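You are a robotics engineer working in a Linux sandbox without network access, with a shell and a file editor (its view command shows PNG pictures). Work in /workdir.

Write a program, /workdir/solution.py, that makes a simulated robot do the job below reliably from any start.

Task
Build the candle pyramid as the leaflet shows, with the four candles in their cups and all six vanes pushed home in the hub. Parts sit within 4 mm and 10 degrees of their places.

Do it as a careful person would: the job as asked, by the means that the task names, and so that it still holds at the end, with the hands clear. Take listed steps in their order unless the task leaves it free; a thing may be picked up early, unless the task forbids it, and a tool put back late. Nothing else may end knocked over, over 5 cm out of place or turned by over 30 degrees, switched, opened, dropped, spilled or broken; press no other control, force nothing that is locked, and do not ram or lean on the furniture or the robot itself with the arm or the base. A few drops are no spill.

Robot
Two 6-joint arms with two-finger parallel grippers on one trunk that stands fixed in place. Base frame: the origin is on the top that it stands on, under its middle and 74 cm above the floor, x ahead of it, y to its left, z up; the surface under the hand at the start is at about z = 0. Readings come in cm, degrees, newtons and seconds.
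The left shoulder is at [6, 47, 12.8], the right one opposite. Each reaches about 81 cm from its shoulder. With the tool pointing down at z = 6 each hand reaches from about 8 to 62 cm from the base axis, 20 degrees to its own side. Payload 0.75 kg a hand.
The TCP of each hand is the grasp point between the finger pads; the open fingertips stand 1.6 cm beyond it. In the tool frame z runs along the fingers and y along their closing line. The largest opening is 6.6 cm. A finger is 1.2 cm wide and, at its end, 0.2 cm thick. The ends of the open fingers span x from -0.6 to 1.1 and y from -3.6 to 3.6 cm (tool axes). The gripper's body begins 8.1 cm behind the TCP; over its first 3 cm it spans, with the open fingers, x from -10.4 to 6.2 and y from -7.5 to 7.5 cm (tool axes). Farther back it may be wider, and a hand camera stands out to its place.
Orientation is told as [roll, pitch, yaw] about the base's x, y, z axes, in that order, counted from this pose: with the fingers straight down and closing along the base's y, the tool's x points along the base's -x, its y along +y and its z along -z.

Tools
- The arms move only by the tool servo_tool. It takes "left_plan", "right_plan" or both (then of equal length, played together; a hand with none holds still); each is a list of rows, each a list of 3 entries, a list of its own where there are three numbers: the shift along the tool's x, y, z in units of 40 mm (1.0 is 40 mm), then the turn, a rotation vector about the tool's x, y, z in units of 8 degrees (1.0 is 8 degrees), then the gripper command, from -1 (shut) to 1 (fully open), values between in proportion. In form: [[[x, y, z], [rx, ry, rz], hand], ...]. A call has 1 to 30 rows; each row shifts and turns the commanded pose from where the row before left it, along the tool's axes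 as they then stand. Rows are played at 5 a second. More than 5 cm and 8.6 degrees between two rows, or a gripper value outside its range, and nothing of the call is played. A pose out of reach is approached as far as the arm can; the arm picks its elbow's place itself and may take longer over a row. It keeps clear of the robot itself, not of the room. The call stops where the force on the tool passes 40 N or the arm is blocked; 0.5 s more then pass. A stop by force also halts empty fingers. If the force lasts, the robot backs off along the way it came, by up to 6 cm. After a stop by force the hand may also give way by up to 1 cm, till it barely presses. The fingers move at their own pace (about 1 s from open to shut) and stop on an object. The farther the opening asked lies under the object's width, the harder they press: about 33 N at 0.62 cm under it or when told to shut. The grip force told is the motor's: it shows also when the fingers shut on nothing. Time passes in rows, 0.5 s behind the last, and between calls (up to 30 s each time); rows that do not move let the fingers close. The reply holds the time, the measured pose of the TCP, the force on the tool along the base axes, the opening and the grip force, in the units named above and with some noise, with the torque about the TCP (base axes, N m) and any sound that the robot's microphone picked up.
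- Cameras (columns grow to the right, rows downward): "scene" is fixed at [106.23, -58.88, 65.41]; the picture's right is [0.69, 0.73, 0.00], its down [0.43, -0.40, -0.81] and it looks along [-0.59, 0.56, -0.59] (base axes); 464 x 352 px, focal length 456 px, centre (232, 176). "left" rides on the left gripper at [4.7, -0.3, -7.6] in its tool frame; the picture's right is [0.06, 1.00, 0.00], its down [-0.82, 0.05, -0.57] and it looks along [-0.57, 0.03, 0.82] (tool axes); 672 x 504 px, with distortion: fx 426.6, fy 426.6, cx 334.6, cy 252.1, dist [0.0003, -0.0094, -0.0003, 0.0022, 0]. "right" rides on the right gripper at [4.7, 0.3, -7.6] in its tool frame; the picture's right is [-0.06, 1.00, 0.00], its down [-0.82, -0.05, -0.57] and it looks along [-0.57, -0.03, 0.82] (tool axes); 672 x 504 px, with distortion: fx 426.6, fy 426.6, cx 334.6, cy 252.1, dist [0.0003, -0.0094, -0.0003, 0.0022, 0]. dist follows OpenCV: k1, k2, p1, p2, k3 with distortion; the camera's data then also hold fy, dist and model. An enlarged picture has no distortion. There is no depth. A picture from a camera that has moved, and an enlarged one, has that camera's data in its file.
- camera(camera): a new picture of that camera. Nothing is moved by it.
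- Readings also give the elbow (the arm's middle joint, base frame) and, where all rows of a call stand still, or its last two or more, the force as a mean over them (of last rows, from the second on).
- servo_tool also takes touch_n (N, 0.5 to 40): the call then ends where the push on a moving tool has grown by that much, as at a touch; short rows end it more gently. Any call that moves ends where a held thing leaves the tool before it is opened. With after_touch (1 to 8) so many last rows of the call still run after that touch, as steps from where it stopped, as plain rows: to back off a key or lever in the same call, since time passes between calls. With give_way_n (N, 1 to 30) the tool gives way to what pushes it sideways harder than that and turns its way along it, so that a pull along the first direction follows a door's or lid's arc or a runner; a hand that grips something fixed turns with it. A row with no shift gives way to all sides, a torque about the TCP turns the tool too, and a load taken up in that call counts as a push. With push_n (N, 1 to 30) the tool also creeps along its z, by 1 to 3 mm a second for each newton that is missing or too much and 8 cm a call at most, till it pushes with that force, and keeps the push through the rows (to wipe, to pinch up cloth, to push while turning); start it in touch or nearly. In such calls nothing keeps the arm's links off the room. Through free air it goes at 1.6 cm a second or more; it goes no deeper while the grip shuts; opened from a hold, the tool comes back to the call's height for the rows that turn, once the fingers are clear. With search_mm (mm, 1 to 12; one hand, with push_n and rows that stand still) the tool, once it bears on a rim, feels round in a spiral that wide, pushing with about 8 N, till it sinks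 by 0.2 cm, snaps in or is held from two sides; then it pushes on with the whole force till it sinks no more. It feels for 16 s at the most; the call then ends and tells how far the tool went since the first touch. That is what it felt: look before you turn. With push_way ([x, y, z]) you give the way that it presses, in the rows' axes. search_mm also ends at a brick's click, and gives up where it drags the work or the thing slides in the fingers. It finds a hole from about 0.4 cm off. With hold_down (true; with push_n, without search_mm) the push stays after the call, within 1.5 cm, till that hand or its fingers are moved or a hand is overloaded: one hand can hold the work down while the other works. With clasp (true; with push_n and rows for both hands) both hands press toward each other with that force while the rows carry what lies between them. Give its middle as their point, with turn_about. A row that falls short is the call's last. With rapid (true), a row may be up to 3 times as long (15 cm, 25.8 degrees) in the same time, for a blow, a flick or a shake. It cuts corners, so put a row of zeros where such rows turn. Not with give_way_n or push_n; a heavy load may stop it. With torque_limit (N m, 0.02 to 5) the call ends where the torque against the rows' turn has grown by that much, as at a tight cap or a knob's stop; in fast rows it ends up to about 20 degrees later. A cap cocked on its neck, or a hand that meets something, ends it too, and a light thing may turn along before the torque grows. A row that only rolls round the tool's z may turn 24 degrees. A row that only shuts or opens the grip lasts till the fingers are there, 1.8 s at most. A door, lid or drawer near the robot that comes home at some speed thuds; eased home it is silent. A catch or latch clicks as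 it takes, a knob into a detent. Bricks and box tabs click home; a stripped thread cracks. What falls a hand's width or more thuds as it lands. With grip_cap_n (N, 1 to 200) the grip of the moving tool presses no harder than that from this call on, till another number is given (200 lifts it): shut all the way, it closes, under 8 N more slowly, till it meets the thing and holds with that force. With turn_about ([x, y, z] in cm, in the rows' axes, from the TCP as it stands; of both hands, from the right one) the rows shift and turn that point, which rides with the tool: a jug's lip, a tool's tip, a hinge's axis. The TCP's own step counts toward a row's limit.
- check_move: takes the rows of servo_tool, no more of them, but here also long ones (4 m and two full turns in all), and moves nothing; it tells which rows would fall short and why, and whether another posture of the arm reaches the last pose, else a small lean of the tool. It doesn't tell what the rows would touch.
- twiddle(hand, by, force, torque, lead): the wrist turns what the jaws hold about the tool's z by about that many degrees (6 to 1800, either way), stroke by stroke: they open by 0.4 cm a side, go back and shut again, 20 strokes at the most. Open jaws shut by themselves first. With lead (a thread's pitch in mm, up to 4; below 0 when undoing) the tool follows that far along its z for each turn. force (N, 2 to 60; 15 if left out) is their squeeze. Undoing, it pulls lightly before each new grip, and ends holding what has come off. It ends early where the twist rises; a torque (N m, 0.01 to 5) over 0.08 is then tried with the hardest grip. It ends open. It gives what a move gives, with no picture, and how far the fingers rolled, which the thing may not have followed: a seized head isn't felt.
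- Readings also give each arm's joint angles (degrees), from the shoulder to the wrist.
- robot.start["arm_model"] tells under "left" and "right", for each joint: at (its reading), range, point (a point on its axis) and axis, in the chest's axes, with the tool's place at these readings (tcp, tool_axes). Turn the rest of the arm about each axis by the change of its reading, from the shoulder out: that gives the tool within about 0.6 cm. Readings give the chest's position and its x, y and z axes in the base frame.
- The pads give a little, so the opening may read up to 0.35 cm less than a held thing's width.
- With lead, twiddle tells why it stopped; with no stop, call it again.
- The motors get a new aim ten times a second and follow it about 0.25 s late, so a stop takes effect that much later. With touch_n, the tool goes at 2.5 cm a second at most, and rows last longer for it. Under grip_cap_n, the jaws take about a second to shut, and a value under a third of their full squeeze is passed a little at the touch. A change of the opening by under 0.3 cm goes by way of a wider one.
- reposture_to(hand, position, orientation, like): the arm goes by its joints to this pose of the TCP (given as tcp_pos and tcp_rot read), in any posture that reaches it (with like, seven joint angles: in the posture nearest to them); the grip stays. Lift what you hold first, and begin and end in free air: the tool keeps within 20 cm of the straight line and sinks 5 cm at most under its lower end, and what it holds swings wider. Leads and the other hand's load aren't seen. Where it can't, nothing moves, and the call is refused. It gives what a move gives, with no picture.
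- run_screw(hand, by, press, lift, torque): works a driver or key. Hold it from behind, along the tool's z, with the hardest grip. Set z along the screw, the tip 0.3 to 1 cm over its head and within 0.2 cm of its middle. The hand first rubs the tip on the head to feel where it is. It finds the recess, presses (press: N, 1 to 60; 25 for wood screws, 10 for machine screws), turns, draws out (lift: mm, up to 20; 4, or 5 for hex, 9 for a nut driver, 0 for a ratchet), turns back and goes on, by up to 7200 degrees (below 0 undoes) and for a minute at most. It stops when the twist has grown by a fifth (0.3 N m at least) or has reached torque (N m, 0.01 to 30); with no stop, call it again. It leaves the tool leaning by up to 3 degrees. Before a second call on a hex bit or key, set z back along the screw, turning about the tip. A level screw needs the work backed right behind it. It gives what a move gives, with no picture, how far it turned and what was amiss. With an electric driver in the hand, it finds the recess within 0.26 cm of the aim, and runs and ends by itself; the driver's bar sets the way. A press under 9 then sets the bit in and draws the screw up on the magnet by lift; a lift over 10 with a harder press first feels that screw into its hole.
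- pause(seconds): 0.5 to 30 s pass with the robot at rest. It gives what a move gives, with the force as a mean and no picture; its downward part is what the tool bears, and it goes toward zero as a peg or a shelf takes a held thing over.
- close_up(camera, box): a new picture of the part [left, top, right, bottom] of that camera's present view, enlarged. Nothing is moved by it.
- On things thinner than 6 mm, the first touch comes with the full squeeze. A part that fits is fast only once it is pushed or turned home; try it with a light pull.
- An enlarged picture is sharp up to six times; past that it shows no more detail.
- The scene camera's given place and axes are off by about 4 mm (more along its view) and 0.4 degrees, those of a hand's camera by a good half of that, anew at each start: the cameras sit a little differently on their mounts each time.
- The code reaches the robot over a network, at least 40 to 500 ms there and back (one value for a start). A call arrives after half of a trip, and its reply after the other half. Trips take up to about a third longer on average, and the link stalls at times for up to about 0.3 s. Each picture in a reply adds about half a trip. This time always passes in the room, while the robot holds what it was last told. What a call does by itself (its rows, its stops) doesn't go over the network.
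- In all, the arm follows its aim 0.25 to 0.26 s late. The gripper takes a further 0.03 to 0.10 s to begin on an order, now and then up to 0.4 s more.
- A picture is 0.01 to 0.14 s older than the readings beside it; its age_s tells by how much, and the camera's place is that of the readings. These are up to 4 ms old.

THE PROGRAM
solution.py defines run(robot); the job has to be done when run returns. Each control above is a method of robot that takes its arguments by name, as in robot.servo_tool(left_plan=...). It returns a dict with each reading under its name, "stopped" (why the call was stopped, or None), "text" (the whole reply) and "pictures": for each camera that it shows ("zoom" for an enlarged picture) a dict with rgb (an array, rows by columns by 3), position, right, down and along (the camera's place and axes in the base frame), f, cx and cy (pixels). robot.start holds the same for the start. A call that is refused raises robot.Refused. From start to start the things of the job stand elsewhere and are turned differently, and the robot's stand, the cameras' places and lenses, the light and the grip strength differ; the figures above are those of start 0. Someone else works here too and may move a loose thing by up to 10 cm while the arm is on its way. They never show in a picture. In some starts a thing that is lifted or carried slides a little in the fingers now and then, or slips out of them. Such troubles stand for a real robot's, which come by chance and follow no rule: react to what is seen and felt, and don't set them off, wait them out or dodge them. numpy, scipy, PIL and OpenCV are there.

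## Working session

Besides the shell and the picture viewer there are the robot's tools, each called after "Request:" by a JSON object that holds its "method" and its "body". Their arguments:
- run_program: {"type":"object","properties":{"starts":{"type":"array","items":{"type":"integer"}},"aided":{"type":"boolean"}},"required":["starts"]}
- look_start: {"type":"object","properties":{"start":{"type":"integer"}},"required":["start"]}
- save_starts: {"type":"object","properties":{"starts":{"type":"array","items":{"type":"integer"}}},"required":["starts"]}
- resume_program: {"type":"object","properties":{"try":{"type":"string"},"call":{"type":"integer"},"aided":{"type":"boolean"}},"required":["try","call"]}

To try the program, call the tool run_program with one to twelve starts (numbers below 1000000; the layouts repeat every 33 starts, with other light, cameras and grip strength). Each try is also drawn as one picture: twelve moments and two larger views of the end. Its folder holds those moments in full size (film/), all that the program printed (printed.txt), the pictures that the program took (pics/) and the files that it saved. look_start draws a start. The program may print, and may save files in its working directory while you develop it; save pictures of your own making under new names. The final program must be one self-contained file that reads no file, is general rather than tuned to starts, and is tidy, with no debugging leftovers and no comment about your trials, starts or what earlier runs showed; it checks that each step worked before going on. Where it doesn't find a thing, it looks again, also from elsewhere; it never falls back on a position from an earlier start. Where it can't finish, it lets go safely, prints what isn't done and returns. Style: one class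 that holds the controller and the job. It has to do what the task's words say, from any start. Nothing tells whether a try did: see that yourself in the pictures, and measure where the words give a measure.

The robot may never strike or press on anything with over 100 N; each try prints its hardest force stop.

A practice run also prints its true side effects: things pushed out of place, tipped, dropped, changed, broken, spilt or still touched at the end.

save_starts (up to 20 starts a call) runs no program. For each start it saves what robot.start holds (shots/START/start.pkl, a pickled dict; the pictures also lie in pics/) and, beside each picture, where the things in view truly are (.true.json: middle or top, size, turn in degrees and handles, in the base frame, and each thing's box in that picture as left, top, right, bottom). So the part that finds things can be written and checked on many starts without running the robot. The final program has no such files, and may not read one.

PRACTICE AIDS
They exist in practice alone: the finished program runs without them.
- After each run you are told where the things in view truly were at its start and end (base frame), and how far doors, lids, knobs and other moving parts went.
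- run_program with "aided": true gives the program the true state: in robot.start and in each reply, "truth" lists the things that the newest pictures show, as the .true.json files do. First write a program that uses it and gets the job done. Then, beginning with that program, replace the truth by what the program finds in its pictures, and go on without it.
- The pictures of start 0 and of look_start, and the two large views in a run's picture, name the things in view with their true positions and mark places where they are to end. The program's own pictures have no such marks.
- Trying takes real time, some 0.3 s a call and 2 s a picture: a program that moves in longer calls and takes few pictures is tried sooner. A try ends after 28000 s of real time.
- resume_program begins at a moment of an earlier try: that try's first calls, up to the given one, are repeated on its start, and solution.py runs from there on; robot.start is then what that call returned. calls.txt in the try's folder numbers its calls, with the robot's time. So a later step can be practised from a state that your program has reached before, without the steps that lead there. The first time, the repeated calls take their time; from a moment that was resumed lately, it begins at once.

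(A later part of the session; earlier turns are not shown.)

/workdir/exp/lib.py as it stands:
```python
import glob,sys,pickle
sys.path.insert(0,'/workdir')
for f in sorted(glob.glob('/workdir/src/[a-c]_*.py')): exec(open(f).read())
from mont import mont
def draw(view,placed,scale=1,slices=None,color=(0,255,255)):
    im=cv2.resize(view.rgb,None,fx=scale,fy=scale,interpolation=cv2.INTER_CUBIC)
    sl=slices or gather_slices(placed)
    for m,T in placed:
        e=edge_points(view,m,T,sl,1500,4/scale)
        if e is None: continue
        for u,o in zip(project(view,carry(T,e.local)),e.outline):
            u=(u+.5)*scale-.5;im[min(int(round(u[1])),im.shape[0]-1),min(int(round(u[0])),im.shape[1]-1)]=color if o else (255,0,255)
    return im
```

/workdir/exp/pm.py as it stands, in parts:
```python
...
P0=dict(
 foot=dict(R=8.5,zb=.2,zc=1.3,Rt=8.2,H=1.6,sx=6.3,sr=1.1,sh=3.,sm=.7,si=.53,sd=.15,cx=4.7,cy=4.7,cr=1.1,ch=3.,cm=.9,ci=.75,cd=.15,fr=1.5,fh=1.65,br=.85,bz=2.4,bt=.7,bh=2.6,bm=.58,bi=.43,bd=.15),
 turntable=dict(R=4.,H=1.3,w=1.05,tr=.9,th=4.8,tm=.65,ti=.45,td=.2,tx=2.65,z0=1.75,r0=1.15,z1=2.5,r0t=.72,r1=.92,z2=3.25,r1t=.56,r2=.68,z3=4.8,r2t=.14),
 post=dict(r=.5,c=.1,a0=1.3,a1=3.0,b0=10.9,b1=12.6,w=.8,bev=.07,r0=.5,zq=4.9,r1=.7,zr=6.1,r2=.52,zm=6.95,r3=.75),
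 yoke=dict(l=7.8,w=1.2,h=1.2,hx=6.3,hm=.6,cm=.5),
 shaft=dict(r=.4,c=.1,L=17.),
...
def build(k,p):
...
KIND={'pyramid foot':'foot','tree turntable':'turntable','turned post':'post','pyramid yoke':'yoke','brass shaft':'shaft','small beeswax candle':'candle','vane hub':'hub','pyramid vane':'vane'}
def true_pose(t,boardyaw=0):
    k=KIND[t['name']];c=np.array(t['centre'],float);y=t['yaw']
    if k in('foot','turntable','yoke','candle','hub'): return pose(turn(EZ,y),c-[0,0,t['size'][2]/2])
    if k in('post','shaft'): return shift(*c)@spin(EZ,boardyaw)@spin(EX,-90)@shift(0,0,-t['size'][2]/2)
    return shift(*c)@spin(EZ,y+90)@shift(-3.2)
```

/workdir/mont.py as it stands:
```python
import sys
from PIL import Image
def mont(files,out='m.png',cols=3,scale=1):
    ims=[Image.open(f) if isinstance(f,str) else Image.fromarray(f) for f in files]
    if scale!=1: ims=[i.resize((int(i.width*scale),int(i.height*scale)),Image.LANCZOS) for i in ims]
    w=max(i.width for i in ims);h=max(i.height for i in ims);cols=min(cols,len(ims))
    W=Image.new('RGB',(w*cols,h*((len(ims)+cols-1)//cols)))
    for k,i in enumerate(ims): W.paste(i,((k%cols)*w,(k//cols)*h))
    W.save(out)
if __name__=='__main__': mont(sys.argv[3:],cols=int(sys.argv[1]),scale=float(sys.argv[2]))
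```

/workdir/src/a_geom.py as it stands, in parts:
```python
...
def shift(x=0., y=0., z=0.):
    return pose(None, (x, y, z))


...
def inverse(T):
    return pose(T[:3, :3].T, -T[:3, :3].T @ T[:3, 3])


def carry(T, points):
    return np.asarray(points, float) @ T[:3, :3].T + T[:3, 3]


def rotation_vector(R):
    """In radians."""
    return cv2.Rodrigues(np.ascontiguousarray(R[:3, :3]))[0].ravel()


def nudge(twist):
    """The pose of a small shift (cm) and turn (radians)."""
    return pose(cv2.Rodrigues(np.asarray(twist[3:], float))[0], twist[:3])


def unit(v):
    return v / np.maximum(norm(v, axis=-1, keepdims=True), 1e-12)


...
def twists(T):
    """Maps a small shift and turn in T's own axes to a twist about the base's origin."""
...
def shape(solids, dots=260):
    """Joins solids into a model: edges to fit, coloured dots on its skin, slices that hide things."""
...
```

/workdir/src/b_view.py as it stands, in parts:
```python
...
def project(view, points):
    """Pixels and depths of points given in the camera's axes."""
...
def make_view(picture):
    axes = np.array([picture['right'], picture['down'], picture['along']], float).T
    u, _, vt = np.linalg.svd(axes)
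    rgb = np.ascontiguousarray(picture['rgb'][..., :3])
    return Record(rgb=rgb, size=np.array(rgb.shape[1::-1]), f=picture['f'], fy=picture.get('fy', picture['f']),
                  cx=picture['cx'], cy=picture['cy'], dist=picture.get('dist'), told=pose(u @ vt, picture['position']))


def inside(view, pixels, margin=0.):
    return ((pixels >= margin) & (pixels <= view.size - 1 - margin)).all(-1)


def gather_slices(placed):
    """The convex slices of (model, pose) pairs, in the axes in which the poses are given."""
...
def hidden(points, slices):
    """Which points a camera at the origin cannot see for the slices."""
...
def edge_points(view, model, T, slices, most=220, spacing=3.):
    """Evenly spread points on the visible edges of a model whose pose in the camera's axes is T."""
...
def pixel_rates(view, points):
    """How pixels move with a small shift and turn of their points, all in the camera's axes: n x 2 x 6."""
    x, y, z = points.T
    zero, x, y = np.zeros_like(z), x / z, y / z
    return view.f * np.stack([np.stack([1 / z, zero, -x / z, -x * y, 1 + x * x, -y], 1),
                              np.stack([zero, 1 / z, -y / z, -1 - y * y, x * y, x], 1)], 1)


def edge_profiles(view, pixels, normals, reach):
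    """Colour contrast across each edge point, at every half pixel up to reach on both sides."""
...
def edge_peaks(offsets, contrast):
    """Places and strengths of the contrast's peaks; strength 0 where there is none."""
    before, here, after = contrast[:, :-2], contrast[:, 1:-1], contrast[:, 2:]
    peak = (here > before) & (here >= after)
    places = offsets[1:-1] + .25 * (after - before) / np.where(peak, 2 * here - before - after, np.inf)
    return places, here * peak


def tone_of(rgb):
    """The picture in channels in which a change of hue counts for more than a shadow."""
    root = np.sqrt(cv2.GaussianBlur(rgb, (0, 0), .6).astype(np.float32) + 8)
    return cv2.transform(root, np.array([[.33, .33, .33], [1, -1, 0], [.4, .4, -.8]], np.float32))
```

View /workdir/m.png

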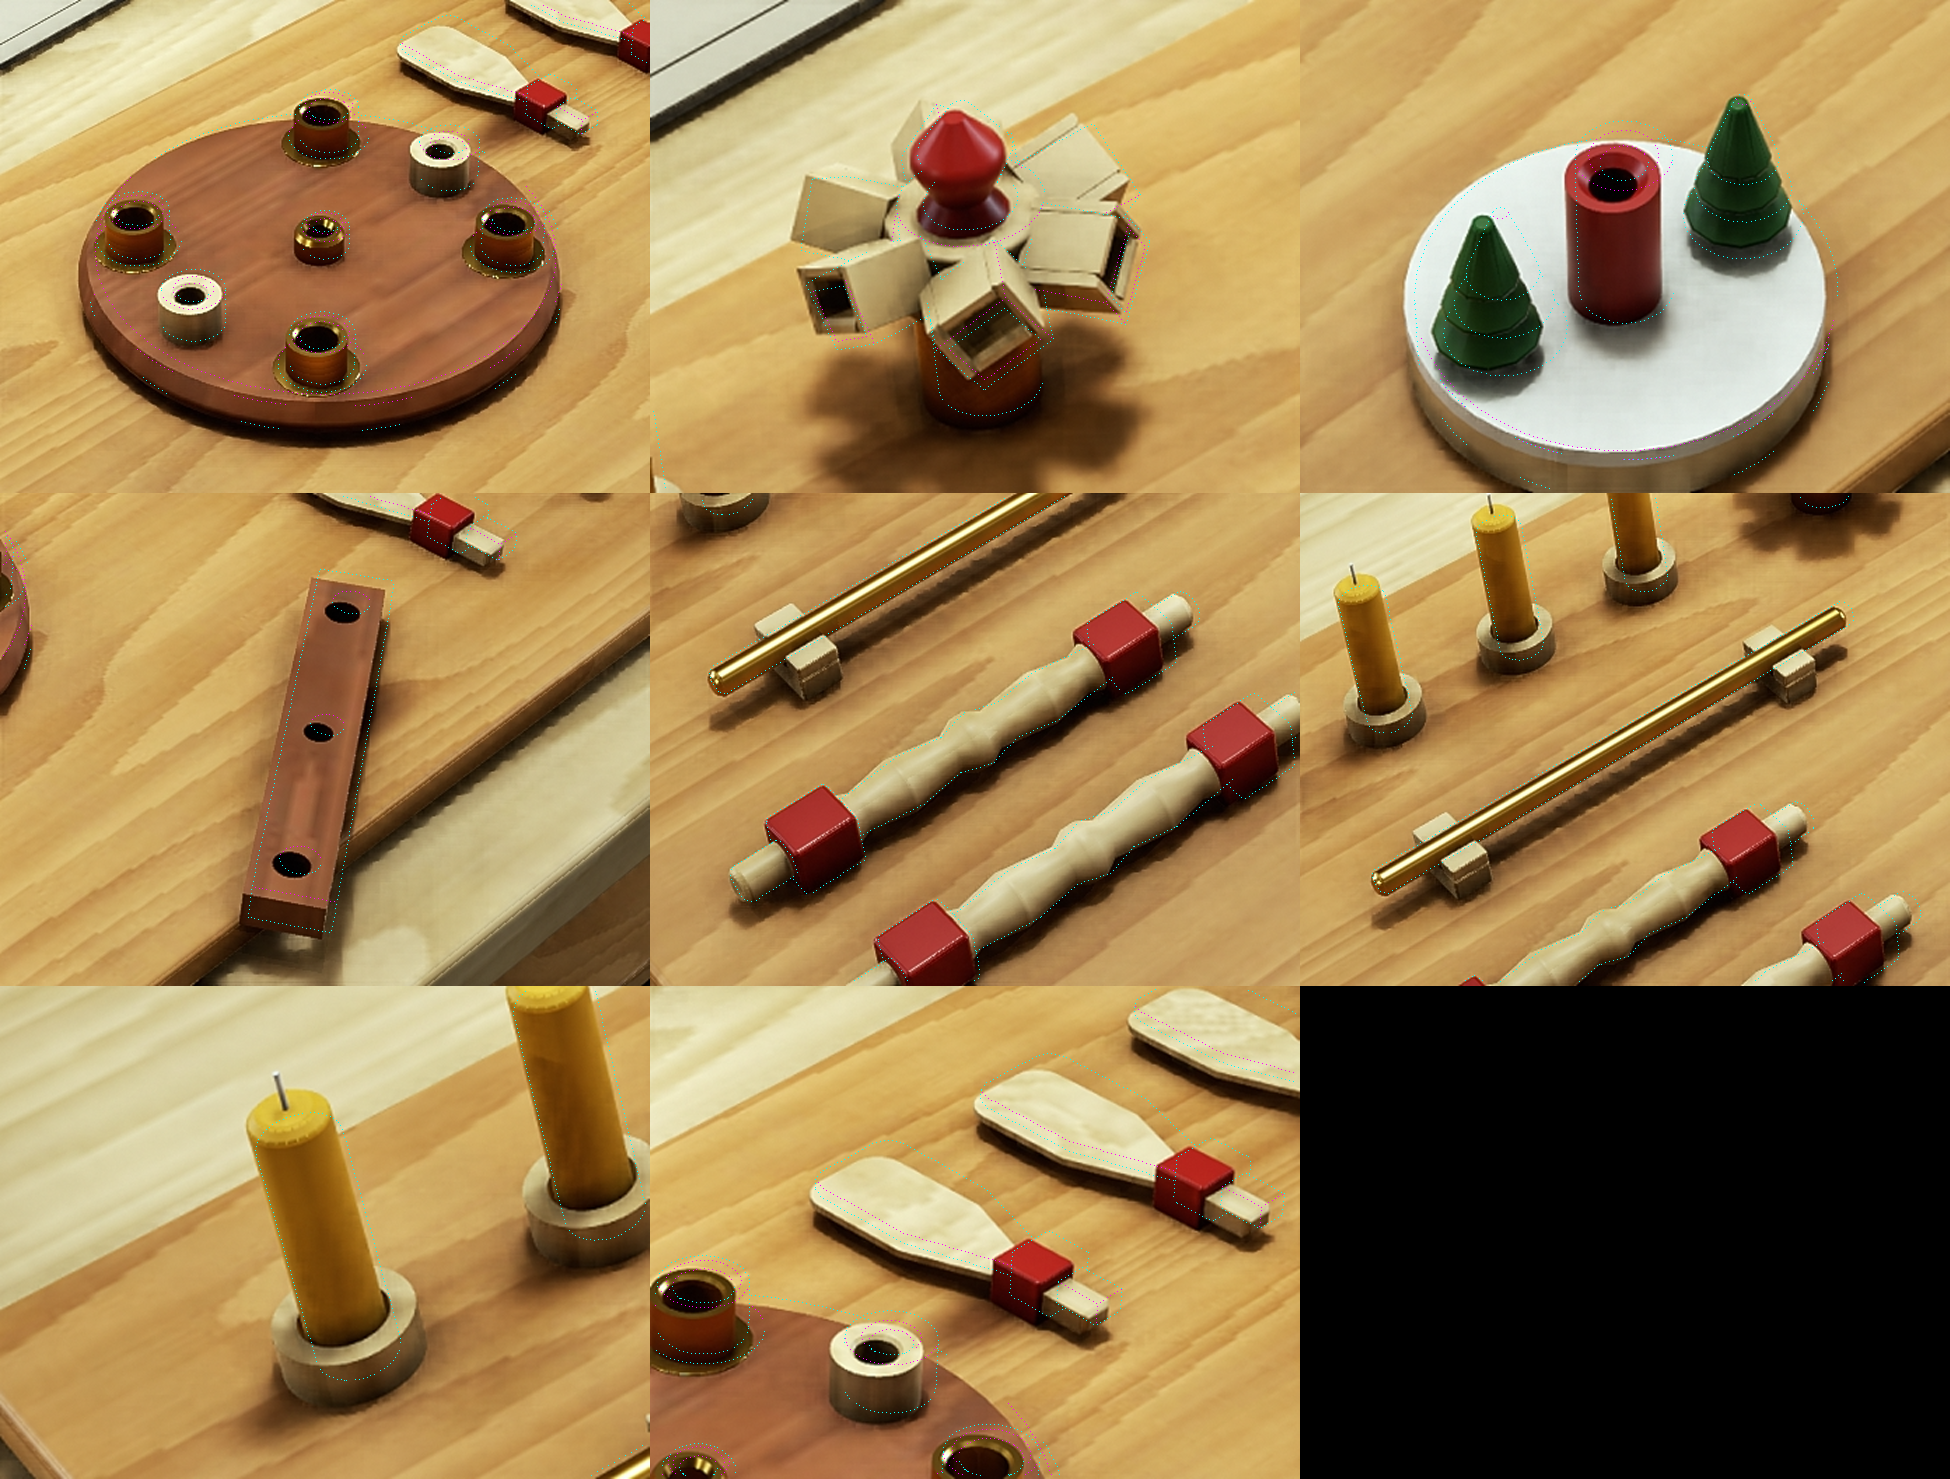

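```bash
cd /workdir; cat > src/c_fit.py <<'E'


# ---------------------------------------------------------------- fitting models to a picture

def clue_maps(view, level):
    """Edge direction and material maps of the picture shrunk by 2 ** level, as rows of one table."""
    if level not in view.maps:
        if level == 0:
            gx, gy = (cv2.Sobel(view.tone, cv2.CV_32F, a, 1 - a, scale=.25) for a in (1, 0))
            total = np.ones((1, 3), np.float32)
            xx, yy, xy = (cv2.transform(a * b, total) for a, b in ((gx, gx), (gy, gy), (gx, gy)))
            scale = 1 / (xx + yy + .25)
            sharp = np.dstack([(xx - yy) * scale, 2 * xy * scale, material_chances(view)])
        else:
            clue_maps(view, level - 1)
            finer = view.maps[level - 1][0]
            sharp = cv2.resize(finer, (finer.shape[1] // 2, finer.shape[0] // 2), interpolation=cv2.INTER_AREA)
            sharp[..., :2] *= 1.35
        view.maps[level] = sharp, cv2.GaussianBlur(sharp, (5, 5), .9)
    return view.maps[level][1]


def look_up(view, level, pixels, channels):
    table = clue_maps(view, level)
    height, width, depth = table.shape
    cells = ((pixels + .5) * .5 ** level).astype(np.int32)
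    within = (pixels[..., 0] >= 0) & (pixels[..., 1] >= 0) & (cells[..., 0] < width) & (cells[..., 1] < height)
    index = (cells[..., 1] * width + cells[..., 0]) * depth * within
    return [table.ravel()[index + c] * within for c in channels]


def skin_dots(view, model, T, slices, most=90):
    """Visible dots on a model's skin, in the camera's axes, with their materials."""
    points = carry(T, model.dots)
    keep = ((model.dot_normals @ T[:3, :3].T * unit(points)).sum(1) < -.3) & (points[:, 2] > 1)
    keep &= inside(view, project(view, points))
    if slices is not None:
        keep[keep] = ~hidden(points[keep], slices)
    index = np.nonzero(keep)[0]
    index = index[np.linspace(0, len(index) - 1, min(most, len(index))).astype(int)]
    return points[index], model.dot_material[index]


def clue_score(view, level, edge_pixels, normals, dot_pixels, materials):
    """How well outlines and colours agree with the picture; leading axes count the guesses."""
    score = 0.
    if normals.shape[-2]:
        a, b = look_up(view, level, edge_pixels, (0, 1))
        score = (a * (normals[..., 0] ** 2 - normals[..., 1] ** 2) + b * 2 * normals[..., 0] * normals[..., 1]).mean(-1)
    if len(materials):
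        weight = np.where(np.isin(materials, (PALE, BRASS)), .6, 1.)
        score = score + look_up(view, level, dot_pixels, (2 + materials,))[0] @ weight / weight.sum()
    return score


def sweep(view, placed, roots, slices, random, keep=3):
    """Searches for the best joint shift of some models; roots[k] (6 x m) spans the k-th one's likely errors.

    Returns up to keep distinct answers, as m numbers in units of that spread."""
    edge_rows, dot_rows = [], []
    for (model, T), root in zip(placed, roots):
        edges = edge_points(view, model, T, slices, max(50, 170 // len(placed)), 2.)
        if edges is not None:
            points = carry(T, edges.local)
            edge_rows.append((project(view, points), pixel_rates(view, points) @ root, edges.normals))
            points, materials = skin_dots(view, model, T, slices, max(25, 80 // len(placed)))
            dot_rows.append((project(view, points), pixel_rates(view, points) @ root, materials))
    width = roots[0].shape[1]
    if not edge_rows:
        return [np.zeros(width)]
    pixels, rates, normals = (np.concatenate(c) for c in zip(*edge_rows))
    dots, dot_rates, materials = (np.concatenate(c) for c in zip(*dot_rows))
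    _, spread, modes = np.linalg.svd(rates.reshape(-1, width) / np.sqrt(len(pixels)), full_matrices=False)
    modes, spread = modes[spread > .6][:8], spread[spread > .6][:8]
    if not len(spread):
        return [np.zeros(width)]
    start = np.concatenate([pixels, dots]).astype(np.float32)
    moves = (np.concatenate([rates, dot_rates]) @ modes.T).reshape(-1, len(spread)).T.astype(np.float32)
    normals = normals.astype(np.float32)

    def score(guesses, level):
        at = start + (guesses.astype(np.float32) @ moves).reshape(len(guesses), -1, 2)
        return (clue_score(view, level, at[:, :len(pixels)], normals, at[:, len(pixels):], materials)
                - .012 * (guesses ** 2).sum(1))

    size = np.sqrt(pixels.var(0).sum())
    top = int(np.clip(np.log2(min(spread[0] / 2.5, size / 4) + .1), 0, 4))
    count = int(np.clip(np.prod(np.maximum(1, 2.5 * spread / 2 ** top)) * 20, 200, 2500))
    guesses = random.normal(size=(count, len(spread))) * 1.35
    guesses[0] = 0
    families = None
    for level in range(top, -1, -1):
        step = np.minimum(2. ** level / spread, .6)
        if families is None:
            families = distinct(guesses[np.argsort(-score(guesses, level))[:200]], spread, 2.5 * 2 ** level, 10)
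        for scale in (1.1, .6):
            tries = families[:, None] + random.normal(size=(len(families), 36, len(spread))) * step * scale
            tries[:, 0] = families
            values = score(tries.reshape(-1, len(spread)), level).reshape(len(families), -1)
            best = np.take_along_axis(tries, np.argsort(-values, 1)[:, :4, None], 1)
            families = (best * np.array([.4, .3, .2, .1])[:, None]).sum(1)
        values = score(families, level)
        families = distinct(families[np.argsort(-values)][:(values > values.max() - .25).sum()], spread, 2.5, 7)
    return list(families[:keep] @ modes)


def distinct(guesses, spread, apart, most):
    kept = [guesses[0]]
    for guess in guesses[1:]:
        if len(kept) < most and norm((np.array(kept) - guess) * spread, axis=1).min() > apart:
            kept.append(guess)
    return np.array(kept)


def edge_matches(view, model, T, slices, reach):
    """The picture's edges next to a model's: for each point its offsets, strengths and rate of change."""
    edges = edge_points(view, model, T, slices)
    if edges is None:
        return None
    points = carry(T, edges.local)
    edges.places, strength = edge_peaks(*edge_profiles(view, project(view, points), edges.normals, reach))
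    edges.strength = np.maximum(strength - .15, 0) / (strength + .6)
    edges.rates = (edges.normals[:, None] @ pixel_rates(view, points))[:, 0]
    return edges


def pick_edges(edges, expected, slack):
    """For each point the offset of the likeliest edge near the expected one, and a weight for it."""
    fit = edges.strength / (1 + ((edges.places - expected[:, None]) / slack) ** 2) ** 2
    best = fit.argmax(1)[:, None]
    return np.take_along_axis(edges.places, best, 1)[:, 0], np.take_along_axis(fit, best, 1)[:, 0]
E
cat > exp/dims.py <<'E'
from pm import *
import c_shim,json,os
import lib
lib.material_chances=lambda v: np.zeros(v.rgb.shape[:2]+(0,),np.float32)
_cs=lib.clue_score
lib.clue_score=lambda v,l,e,n,d,m:_cs(v,l,e,n,d,m[:0])
rng=np.random.default_rng(0)
def prep(l):
    v=make_view(l['pic']);v.tone=tone_of(v.rgb);v.maps={};return v
def centred(T,m):  # twist about object's middle, camera axes
    return twists(shift(*carry(T,m.middle)))
def refine(v,m,T,root,sl=None,its=((6,3),(4,1.5),(3,.8))):
    for reach,slack in its:
        e=edge_matches(v,m,T,sl or gather_slices([(m,T)]),reach)
        if e is None: return T,0
        A=e.rates@root;z=np.zeros(A.shape[1])
        for k in range(4):
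            r,w=pick_edges(e,A@z,slack);z=np.linalg.solve(A.T@(A*w[:,None])+np.eye(len(z)),A.T@(w*r))
        T=nudge(root@z)@T
    return T,w.mean()
def locate(v,m,T,root,others):
    best=None
    for rep in range(2):
      for z in sweep(v,[(m,T)],[root],gather_slices([(m,T)]),rng):
        U=nudge(root@z)@T
        U,s=refine(v,m,U,np.hstack([centred(U,m)*[.3,.3,.3,.03,.03,.03]]))
        if best is None or s>best[1]: best=U,s
    return best
if __name__=='__main__':
    P=json.load(open('P.json')) if os.path.exists('P.json') else P0
    M={k:build(k,p) for k,p in P.items()}
    obs=[]
    for run in (0,5,10):
        L=pickle.load(open(f'/workdir/runs/006_start{run}/log.pkl','rb'))
        T0=L[0]['truth'];by=[t for t in T0 if 'candle' in t['name']][0]['yaw']-90
        for i,l in enumerate(L):
            if i==0 or (l['cam']!='scene' and 'dist' in l['pic']): continue
            v=prep(l);C=inverse(v.told)
            for t in T0:
                k=KIND[t['name']];m=M[k];T=C@true_pose(t,by)
                if k!=l['tag'] and not(l['tag']=='post' and k=='shaft'): continue
                if t['tilt'] not in (0,90): continue
                u=project(v,carry(T,m.middle))
                if not inside(v,u,30): continue
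                a=.007 if l['cam']=='scene' else .04
                root=np.hstack([np.diag([.4,.4,.4,a,a,a]),centred(T,m)*[.05,.05,.05,.02,.02,.02]])
                U,s=locate(v,m,T,root,None)
                print(run,i,k,round(s,2),np.round(np.degrees(rotation_vector(U@inverse(T))),1))
                obs.append(dict(run=run,i=i,k=k,T=U,s=s,l=l))
    pickle.dump(obs,open('obs.pkl','wb'))
E
cd exp; touch c_shim.py; time python3 dims.py | awk '{printf "%s | ", $0}'
```

```text
0 1 foot 0.23 [-0.  -1.3  0.2] | 0 2 hub 0.15 [-0.3 -0.3 -0.7] | 0 3 turntable 0.21 [0.8 2.1 1.9] | 0 4 yoke 0.46 [-0.1 -0.2  0.3] | 0 5 post 0.19 [-0.1 -1.5  0.5] | 0 5 post 0.19 [ 2.4 -2.4  2.1] | 0 6 shaft 0.46 [ 0.1 -1.5  0.4] | 0 7 candle 0.37 [ 1.6 -3.2 -1.2] | 0 7 candle 0.29 [-1.1 -4.4 -3.4] | 0 8 vane 0.27 [-1.   1.2 -0.4] | 0 8 vane 0.29 [-1.9  2.7 -0.2] | 0 10 post 0.27 [-2.7  0.3 -0.7] | 0 10 post 0.33 [-1.8  1.8 -0.4] | 0 10 shaft 0.49 [-1.2  2.6 -0.2] | 0 12 post 0.29 [-0.3  1.3  0.4] | 0 12 post 0.28 [ 1.3 -2.2  0.5] | 0 12 shaft 0.53 [-0.3  1.3  0.4] | 0 14 hub 0.16 [-2.5  0.9  0.1] | 0 16 hub 0.12 [-0.4  1.4  1.4] | 0 18 turntable 0.23 [-1.9  3.5 -1.6] | 0 20 turntable 0.19 [-2.1  4.  -0.9] | 0 22 foot 0.2 [-1.7  0.7 -0.8] | 0 24 foot 0.23 [-1.9  0.5 -0.6] | 0 26 vane 0.07 [ 3.9  6.2 -0. ] | 0 26 vane 0.2 [-0.6 -2.7 -4.6] | 0 26 vane 0.35 [ 4.7 -2.6 -5. ] | 0 28 vane 0.09 [-4.3  3.6 -5. ] | 0 28 vane 0.11 [-1.9  1.6 -3.2] | 0 28 vane 0.28 [ 0.1  2.9 -6.1] | 0 28 vane 0.33 [-0.   2.9 -5.8] | 0 30 foot 0.17 [ 0.3  1.7 -5.4] | 5 1 foot 0.28 [ 0.3  1.1 -0.9] | 5 2 hub 0.12 [0.8 2.8 0.1] | 5 3 turntable 0.18 [0.9 1.9 1.4] | 5 5 post 0.35 [-0.1  1.5 -0.9] | 5 5 post 0.33 [-0.3  1.4 -0.8] | 5 5 shaft 0.61 [ 0.4 -0.8 -0.1] | 5 6 shaft 0.61 [-0.3  0.4 -0.1] | 5 7 candle 0.53 [3.1 0.9 0.5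] | 5 7 candle 0.51 [3.2 1.3 0.3] | 5 7 candle 0.48 [ 0.2  0.3 -0.4] | 5 8 vane 0.27 [-0.3 -0.9 -0.2] | 5 8 vane 0.27 [-1.4 -1.7 -0.1] | 5 10 post 0.26 [-7.9 -2.5 -3.9] | 5 10 post 0.28 [-3.1 -2.1 -3.3] | 5 10 shaft 0.45 [-2.   1.1 -2.5] | 5 12 post 0.24 [ 2.8 -0.9 -3.6] | 5 12 post 0.34 [ 6.2  0.8 -2.9] | 5 12 shaft 0.48 [ 0.2  1.6 -3.7] | 5 14 hub 0.15 [-3.7 -1.4 -2.5] | 5 16 hub 0.1 [-0.   3.6 -0.9] | 5 18 turntable 0.21 [-0.7 -0.7 -3.3] | 5 20 turntable 0.17 [-2.2  1.6 -3.3] | 5 22 foot 0.2 [-0.7 -0.8 -3.5] | 5 24 foot 0.22 [-0.4  2.6 -4.2] | 5 26 vane 0.24 [ 0.4 -3.5  0.2] | 5 26 vane 0.36 [ 1.  -1.3  0.9] | 5 26 vane 0.39 [1.7 0.8 1.4] | 5 28 vane 0.23 [-2.2  0.5 -1.5] | 5 28 vane 0.33 [-0.  -1.8  0.2] | 5 28 vane 0.32 [ 0.1 -0.4  1. ] | 5 28 vane 0.37 [ 0.2 -1.3  0.8] | 5 30 foot 0.23 [-0.1 -0.2  1. ] | 10 1 foot 0.28 [ 0.6  0.7 -0.1] | 10 2 hub 0.15 [ 0.4 -0.7  0.4] | 10 3 turntable 0.26 [ 0.4 -0.1 -1.6] | 10 4 yoke 0.46 [ 0.5  0.5 -0.2] | 10 5 post 0.36 [-0.4  3.4 -1. ] | 10 5 post 0.37 [-0.7  3.  -0.9] | 10 5 shaft 0.79 [ 0.1  0.6 -0. ] | 10 6 shaft 0.75 [-0.3  1.  -0. ] | 10 7 candle 0.55 [1.3 1.1 0.5] | 10 7 candle 0.54 [ 3.4  0.7 -0.2] | 10 8 vane 0.24 [ 1.  -2.   0.5] | 10 10 post 0.22 [-3.9 -0.3 -2.1] | 10 10 post 0.28 [ 0.7  3.5 -2.1] | 10 10 shaft 0.44 [ 2.4  3.7 -2.5] | 10 12 post 0.26 [ 3.5 -1.1 -2.2] | 10 12 post 0.27 [ 6.7 -3.5 -1.7] | 10 12 shaft 0.48 [ 2.7 -2.  -2.8] | 10 14 hub 0.11 [ 2.1  1.8 -2.9] | 10 16 hub 0.09 [ 2.2 -4.1 -4.1] | 10 18 turntable 0.15 [ 2.5  1.  -0.6] | 10 20 turntable 0.15 [ 0.1 -8.3 -1.2] | 10 22 foot 0.15 [ 1.6  4.4 -3.2] | 10 24 foot 0.18 [ 1.6  0.7 -2.1] | 10 26 vane 0.25 [-3.3 -1.6 -3. ] | 10 26 vane 0.35 [-2.5  0.7 -2.3] | 10 26 vane 0.36 [ 0.5  1.6 -2.6] | 10 28 vane 0.25 [-3.4  5.8 -1.7] | 10 28 vane 0.33 [-1.4  3.  -0.5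] | 10 28 vane 0.23 [-3.4  1.4  1.5] | 10 28 vane 0.3 [-1.8  4.2  0. ] | 10 30 foot 0.21 [-3.4  0.9 -1.8] | 
real	0m7.904s
user	0m14.751s
sys	0m0.441s
```

```bash
cd /workdir/exp; cat > dims2.py <<'E'
from dims import *
import sys
FIX=dict(foot=['sh','zb'],turntable=['R'],post=['c'],yoke=['l'],shaft=['L'],candle=['c'],hub=['z3'],vane=['L','w'])
def fit(k,p,obs,sched):
    names=[n for n in p if n not in FIX[k]];p=dict(p);p0=dict(p)
    for o in obs: o['v']=prep(o['l'])
    for reach,slack in sched:
        m=build(k,p);dm=[]
        for n in names:
            q=dict(p);h=.002 if n!='roll' else .05;q[n]+=h;dm.append((build(k,q).edges[:,:2]-m.edges[:,:2])/h)
        dm=np.array(dm)
        pri=np.array([1/.15**2 if n!='roll' else 1/25 for n in names])
        for o in obs:
            v=o['v'];T=o['T'];e=edge_points(v,m,T,gather_slices([(m,T)]),900,2.);pts=carry(T,e.local)
            e.places,st=edge_peaks(*edge_profiles(v,project(v,pts),e.normals,reach));e.strength=np.maximum(st-.15,0)/(st+.6)
            R=(e.normals[:,None]@pixel_rates(v,pts))[:,0]
            d=(dm[:,e.edge,0]*e.part+dm[:,e.edge,1]*(1-e.part))@T[:3,:3].T
            o['e']=e;o['B']=np.einsum('pnk,nk->np',d,R[:,:3]);o['root']=centred(T,m)*[.5,.5,.5,.1,.1,.1];o['A']=R@o['root'];o['z']=np.zeros(6)
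        x=np.zeros(len(names))
        for it in range(5):
            H=np.diag(pri);g=np.zeros(len(names))
            for o in obs:
                r,w=pick_edges(o['e'],o['A']@o['z']+o['B']@x,slack);o['s']=w.mean();w=w/slack**2*.3
                A,B=o['A'],o['B'];Hi=np.linalg.inv(A.T@(A*w[:,None])+np.eye(6));AB=A.T@(B*w[:,None]);ga=A.T@(w*r)
                H+=B.T@(B*w[:,None])-AB.T@Hi@AB;g+=B.T@(w*r)-AB.T@Hi@ga;o['t']=Hi,AB,ga
            x=np.linalg.solve(H,g)
            for o in obs: Hi,AB,ga=o['t'];o['z']=Hi@(ga-AB@x)
        for n,d in zip(names,x): p[n]+=d
        for o in obs: o['T']=nudge(o['root']@o['z'])@o['T']
    print(k,{n:round(float(x),3) for n,x in p.items()});print('  ',[round(float(o['s']),2) for o in obs])
    sc=[]
    for o in obs:
        if o['l']['cam']=='scene':
            c=carry(o['T'],m.middle);d=[norm(np.array(t['centre'])-o['v'].told[:3,3]) for t in o['l']['truth'] if KIND[t['name']]==k]
            if d: sc.append(round(min((x/norm(c) for x in d),key=lambda r:abs(r-1)),3))
    print('   scale true/model',sc)
    return p
if __name__=='__main__':
    P=json.load(open('P.json')) if os.path.exists('P.json') else P0
    obs=pickle.load(open('obs.pkl','rb'));ims=[]
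    for k in sys.argv[1:]:
        O=[o for o in obs if o['k']==k and o['s']>(.15 if k=='vane' else 0)]
        P[k]=fit(k,P[k],O,[(9,5),(9,4),(7,3),(6,2.5),(5,2),(4,1.5),(3,1),(3,.8),(3,.8)])
        m=build(k,P[k])
        for o in [o for o in O if o['l']['cam']!='scene'][:1]+[o for o in O if o['run']==5][::2][:2]: ims.append(draw(o['v'],[(m,o['T'])],1 if o['l']['cam']!='scene' else 1.43))
    json.dump(P,open('P.json','w'));mont(ims,'/workdir/m.png',3)
E
time python3 dims2.py foot turntable hub post vane yoke shaft candle; python3 dims.py >/dev/null;  python3 dims2.py post vane yoke shaft candle;  python3 dims2.py foot turntable hub
```

```text
foot {'R': 8.662, 'zb': 0.2, 'zc': 0.439, 'Rt': 8.219, 'H': 1.611, 'sx': 6.136, 'sr': 1.103, 'sh': 3.0, 'sm': 0.58, 'si': 0.51, 'sd': 0.098, 'cx': 4.619, 'cy': 4.621, 'cr': 1.034, 'ch': 3.001, 'cm': 0.807, 'ci': 0.804, 'cd': 0.013, 'fr': 1.483, 'fh': 1.651, 'br': 0.88, 'bz': 2.386, 'bt': 0.555, 'bh': 2.618, 'bm': 0.557, 'bi': 0.534, 'bd': 0.065}
   [0.49, 0.42, 0.4, 0.34, 0.5, 0.34, 0.32, 0.4, 0.57, 0.33, 0.33, 0.42]
   scale true/model [np.float64(1.006), np.float64(1.013), np.float64(1.012)]
turntable {'R': 4.0, 'H': 1.392, 'w': 0.993, 'tr': 0.88, 'th': 4.584, 'tm': 0.683, 'ti': 0.65, 'td': 0.143, 'tx': 2.798, 'z0': 1.985, 'r0': 1.015, 'z1': 2.73, 'r0t': 0.593, 'r1': 0.805, 'z2': 3.435, 'r1t': 0.496, 'r2': 0.614, 'z3': 4.791, 'r2t': 0.18}
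   [0.45, 0.47, 0.44, 0.46, 0.37, 0.35, 0.49, 0.44, 0.42]
   scale true/model [np.float64(0.996), np.float64(1.002), np.float64(1.001)]
hub {'sr': 0.945, 'sh': 2.254, 'zc': 3.289, 'ro': 2.778, 'ri': 1.199, 'w': 0.72, 't': 0.667, 'roll': 35.499, 'mw': 0.715, 'mt': 0.489, 'cr': 1.189, 'ct': 4.08, 'f0': 0.816, 'z1': 4.434, 'f1': 0.547, 'z2': 5.075, 'f2': 0.815, 'z3': 6.0, 'f3': 0.077}
   [0.14, 0.17, 0.11, 0.15, 0.15, 0.1, 0.16, 0.13, 0.1]
   scale true/model [np.float64(1.002), np.float64(0.994), np.float64(0.998)]
post {'r': 0.498, 'c': 0.1, 'a0': 1.318, 'a1': 3.057, 'b0': 10.63, 'b1': 12.366, 'w': 0.776, 'bev': 0.072, 'r0': 0.481, 'zq': 4.7, 'r1': 0.783, 'zr': 6.213, 'r2': 0.56, 'zm': 6.844, 'r3': 0.852}
   [0.46, 0.52, 0.52, 0.56, 0.46, 0.47, 0.51, 0.53, 0.47, 0.48, 0.41, 0.45, 0.54, 0.54, 0.48, 0.48, 0.37, 0.41]
   scale true/model [np.float64(0.996), np.float64(0.998), np.float64(0.999), np.float64(0.999), np.float64(1.0), np.float64(1.0)]
vane {'tl': 1.311, 'tw': 0.511, 'tt': 0.301, 'bl': 1.617, 'w': 0.7, 'bev': 0.09, 'x1': 4.053, 'w0': 0.608, 'W': 1.521, 'L': 7.7, 'c': 0.684, 't': 0.104}
   [0.56, 0.57, 0.41, 0.57, 0.55, 0.57, 0.58, 0.57, 0.27, 0.6, 0.58, 0.23, 0.62, 0.59, 0.59, 0.51, 0.43, 0.58, 0.59, 0.47, 0.61, 0.36, 0.59]
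   scale true/model [np.float64(0.987), np.float64(0.988), np.float64(0.986), np.float64(0.987), np.float64(0.984)]
yoke {'l': 7.8, 'w': 1.197, 'h': 1.189, 'hx': 6.197, 'hm': 0.551, 'cm': 0.44}
   [0.59, 0.59]
   scale true/model [np.float64(0.994), np.float64(1.002)]
shaft {'r': 0.393, 'c': 0.003, 'L': 17.0}
   [0.5, 0.49, 0.53, 0.62, 0.59, 0.45, 0.46, 0.8, 0.7, 0.44, 0.44]
   scale true/model [np.float64(0.989), np.float64(1.0), np.float64(1.0), np.float64(1.0), np.float64(0.999)]
candle {'r': 0.677, 'h': 4.908, 'rt': 0.46, 'ht': 5.124, 'c': 0.1}
   [0.5, 0.4, 0.53, 0.53, 0.5, 0.55, 0.57]
   scale true/model [np.float64(0.994), np.float64(1.005), np.float64(0.998), np.float64(0.999), np.float64(0.998), np.float64(0.998), np.float64(0.997)]
post {'r': 0.5, 'c': 0.1, 'a0': 1.316, 'a1': 3.056, 'b0': 10.631, 'b1': 12.368, 'w': 0.777, 'bev': 0.072, 'r0': 0.481, 'zq': 4.699, 'r1': 0.782, 'zr': 6.212, 'r2': 0.56, 'zm': 6.844, 'r3': 0.851}
   [0.46, 0.52, 0.52, 0.56, 0.46, 0.47, 0.51, 0.53, 0.47, 0.48, 0.41, 0.45, 0.53, 0.55, 0.45, 0.48, 0.37, 0.41]
   scale true/model [np.float64(0.996), np.float64(0.997), np.float64(0.999), np.float64(0.997), np.float64(1.003), np.float64(0.998)]
vane {'tl': 1.321, 'tw': 0.511, 'tt': 0.3, 'bl': 1.614, 'w': 0.7, 'bev': 0.085, 'x1': 4.051, 'w0': 0.609, 'W': 1.526, 'L': 7.7, 'c': 0.684, 't': 0.104}
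   [0.57, 0.58, 0.4, 0.58, 0.43, 0.54, 0.57, 0.58, 0.57, 0.36, 0.6, 0.56, 0.38, 0.62, 0.59, 0.6, 0.52, 0.19, 0.53, 0.59, 0.47, 0.61, 0.36, 0.59]
   scale true/model [np.float64(0.984), np.float64(0.984), np.float64(0.983), np.float64(1.009), np.float64(0.981)]
yoke {'l': 7.8, 'w': 1.196, 'h': 1.185, 'hx': 6.198, 'hm': 0.551, 'cm': 0.44}
   [0.59, 0.59]
   scale true/model [np.float64(0.995), np.float64(1.003)]
shaft {'r': 0.393, 'c': 0.049, 'L': 17.0}
   [0.68, 0.49, 0.53, 0.62, 0.61, 0.45, 0.48, 0.79, 0.77, 0.44, 0.55]
   scale true/model [np.float64(0.991), np.float64(1.001), np.float64(1.001), np.float64(0.999), np.float64(1.0)]
candle {'r': 0.678, 'h': 4.792, 'rt': 0.456, 'ht': 5.013, 'c': 0.1}
   [0.52, 0.53, 0.58, 0.56, 0.53, 0.55, 0.57]
   scale true/model [np.float64(1.003), np.float64(1.003), np.float64(1.006), np.float64(0.997), np.float64(0.999), np.float64(0.998), np.float64(0.998)]
foot {'R': 8.623, 'zb': 0.2, 'zc': 0.464, 'Rt': 8.192, 'H': 1.617, 'sx': 6.116, 'sr': 1.1, 'sh': 3.0, 'sm': 0.574, 'si': 0.507, 'sd': 0.098, 'cx': 4.605, 'cy': 4.608, 'cr': 1.03, 'ch': 3.003, 'cm': 0.804, 'ci': 0.806, 'cd': -0.014, 'fr': 1.477, 'fh': 1.658, 'br': 0.877, 'bz': 2.388, 'bt': 0.555, 'bh': 2.621, 'bm': 0.555, 'bi': 0.539, 'bd': 0.038}
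   [0.5, 0.43, 0.41, 0.33, 0.51, 0.34, 0.32, 0.4, 0.59, 0.33, 0.33, 0.42]
   scale true/model [np.float64(1.009), np.float64(1.016), np.float64(1.015)]
turntable {'R': 4.0, 'H': 1.393, 'w': 0.993, 'tr': 0.886, 'th': 4.38, 'tm': 0.823, 'ti': 0.647, 'td': -0.015, 'tx': 2.797, 'z0': 1.986, 'r0': 1.015, 'z1': 2.732, 'r0t': 0.6, 'r1': 0.804, 'z2': 3.437, 'r1t': 0.496, 'r2': 0.612, 'z3': 4.794, 'r2t': 0.179}
   [0.5, 0.51, 0.49, 0.51, 0.37, 0.39, 0.54, 0.47, 0.45]
   scale true/model [np.float64(0.996), np.float64(1.003), np.float64(1.001)]
hub {'sr': 1.047, 'sh': 2.319, 'zc': 3.356, 'ro': 2.766, 'ri': 1.193, 'w': 0.712, 't': 0.673, 'roll': 34.508, 'mw': 0.705, 'mt': 0.531, 'cr': 1.182, 'ct': 4.089, 'f0': 0.796, 'z1': 4.343, 'f1': 0.538, 'z2': 5.149, 'f2': 0.808, 'z3': 6.0, 'f3': 0.096}
   [0.16, 0.17, 0.13, 0.16, 0.15, 0.13, 0.18, 0.14, 0.1]
   scale true/model [np.float64(1.002), np.float64(0.997), np.float64(1.002)]
real	0m14.275s
user	0m13.782s
sys	0m0.548s
```

View /workdir/m.png

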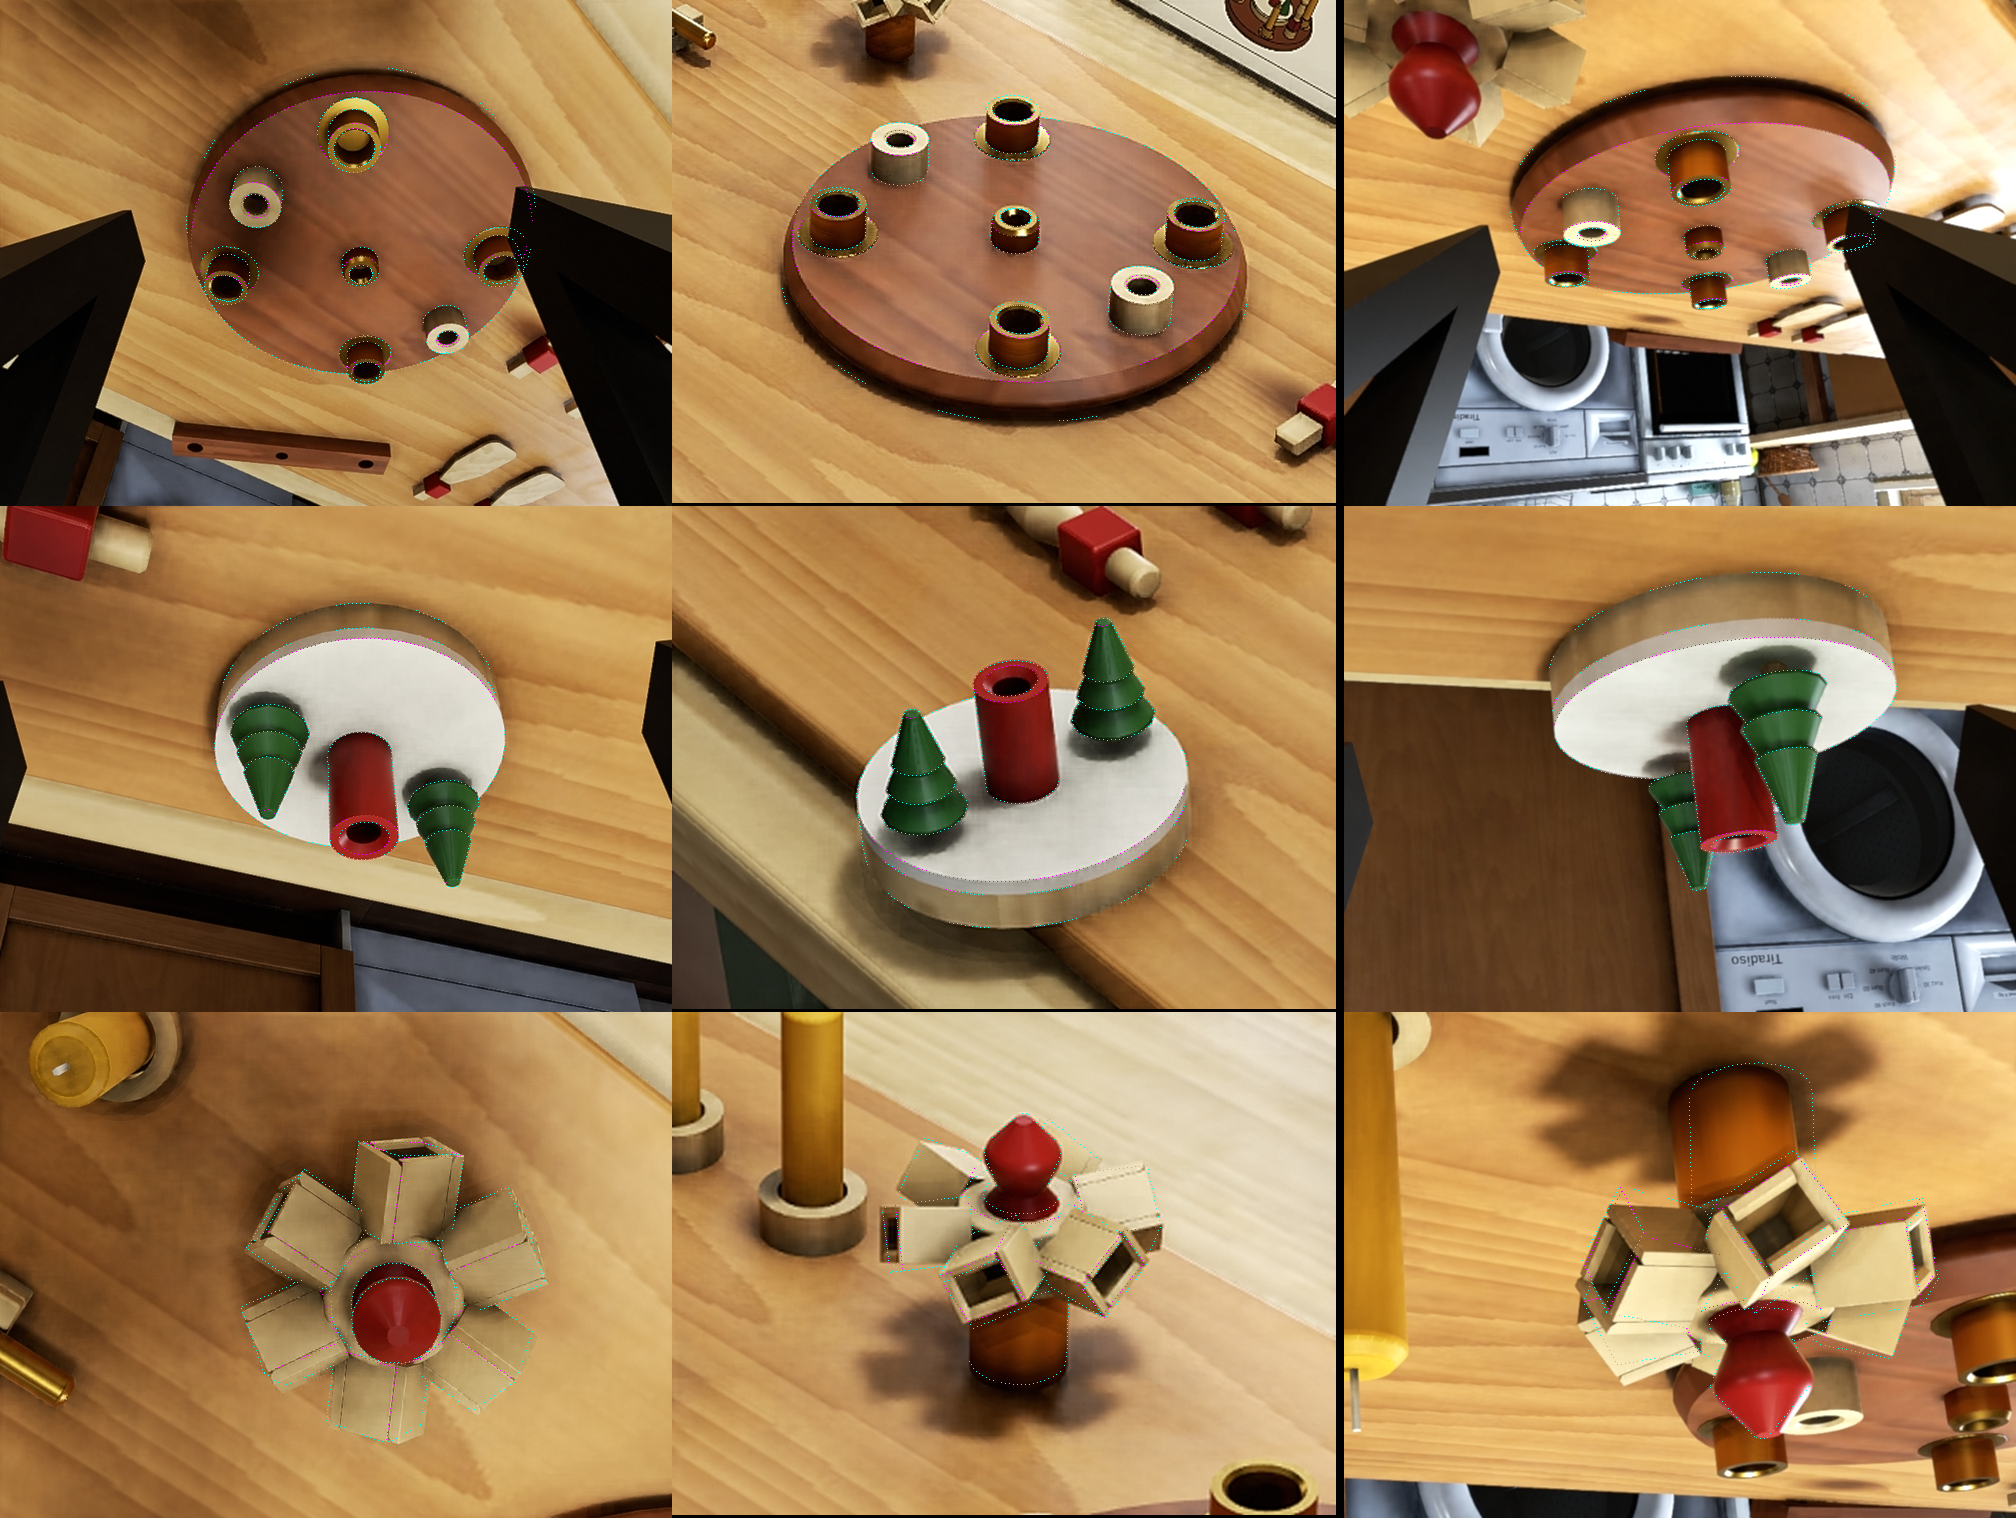

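```bash
cd /workdir/exp; cat > d3.py <<'E'
from dims2 import *
P=json.load(open('P.json'))
P['hub']=dict(sr=1.0,sh=2.5,zc=3.3,ro=2.75,ri=1.1,w=.8,t=.58,roll=35.,mw=.65,mt=.45,cr=1.25,ct=4.1,f0=.8,z1=4.45,f1=.5,z2=5.1,f2=.8,z3=6.,f3=.17)
FIX['hub']=['z3','f3','ri','sh']
obs=[o for o in pickle.load(open('obs.pkl','rb')) if o['k']=='hub']
for rep in range(3):
    m=build('hub',P['hub'])
    for o in obs:
        v=prep(o['l']);t=[t for t in pickle.load(open(f"/workdir/runs/006_start{o['run']}/log.pkl",'rb'))[0]['truth'] if t['name']=='vane hub'][0]
        T=inverse(v.told)@true_pose(t);a=.007 if o['l']['cam']=='scene' else .04
        root=np.hstack([np.diag([.4,.4,.4,a,a,a]),centred(T,m)*[.05,.05,.05,.01,.01,.01]])
        o['T'],o['s']=locate(v,m,T,root,None)
    P['hub']=fit('hub',P['hub'],obs,[(12,7),(12,6),(9,5),(9,4),(7,3),(6,2.5),(5,2),(4,1.5),(3,1),(3,.8)])
m=build('hub',P['hub']);json.dump(P,open('P.json','w'))
ims=[]
for o in obs[:6]:
    s=1.6 if o['l']['cam']!='scene' else 2.2
    im=draw(o['v'],[(m,o['T'])],s);u=(project(o['v'],carry(o['T'],m.middle))*s).astype(int);x=max(0,u[0]-330);y=max(0,u[1]-330);ims.append(im[y:y+660,x:x+660])
mont(ims,'/workdir/m.png',3)
E
python3 d3.py
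```

```text
hub {'sr': 1.039, 'sh': 2.5, 'zc': 3.493, 'ro': 2.768, 'ri': 1.1, 'w': 0.79, 't': 0.551, 'roll': 31.466, 'mw': 0.685, 'mt': 0.54, 'cr': 1.323, 'ct': 3.981, 'f0': 0.769, 'z1': 4.385, 'f1': 0.509, 'z2': 5.213, 'f2': 0.794, 'z3': 6.0, 'f3': 0.17}
   [0.2, 0.21, 0.12, 0.21, 0.19, 0.11, 0.25, 0.18, 0.11]
   scale true/model [np.float64(1.004), np.float64(1.009), np.float64(1.01)]
hub {'sr': 1.032, 'sh': 2.5, 'zc': 3.541, 'ro': 2.78, 'ri': 1.1, 'w': 0.781, 't': 0.551, 'roll': 30.755, 'mw': 0.742, 'mt': 0.531, 'cr': 1.327, 'ct': 4.012, 'f0': 0.766, 'z1': 4.387, 'f1': 0.473, 'z2': 5.084, 'f2': 0.795, 'z3': 6.0, 'f3': 0.17}
   [0.19, 0.19, 0.15, 0.21, 0.16, 0.13, 0.23, 0.16, 0.12]
   scale true/model [np.float64(1.003), np.float64(1.012), np.float64(1.012)]
hub {'sr': 1.037, 'sh': 2.5, 'zc': 3.539, 'ro': 2.787, 'ri': 1.1, 'w': 0.784, 't': 0.546, 'roll': 30.984, 'mw': 0.75, 'mt': 0.534, 'cr': 1.344, 'ct': 4.012, 'f0': 0.771, 'z1': 4.387, 'f1': 0.47, 'z2': 5.06, 'f2': 0.794, 'z3': 6.0, 'f3': 0.17}
   [0.19, 0.18, 0.15, 0.23, 0.17, 0.14, 0.23, 0.16, 0.12]
   scale true/model [np.float64(1.001), np.float64(1.01), np.float64(1.01)]
```

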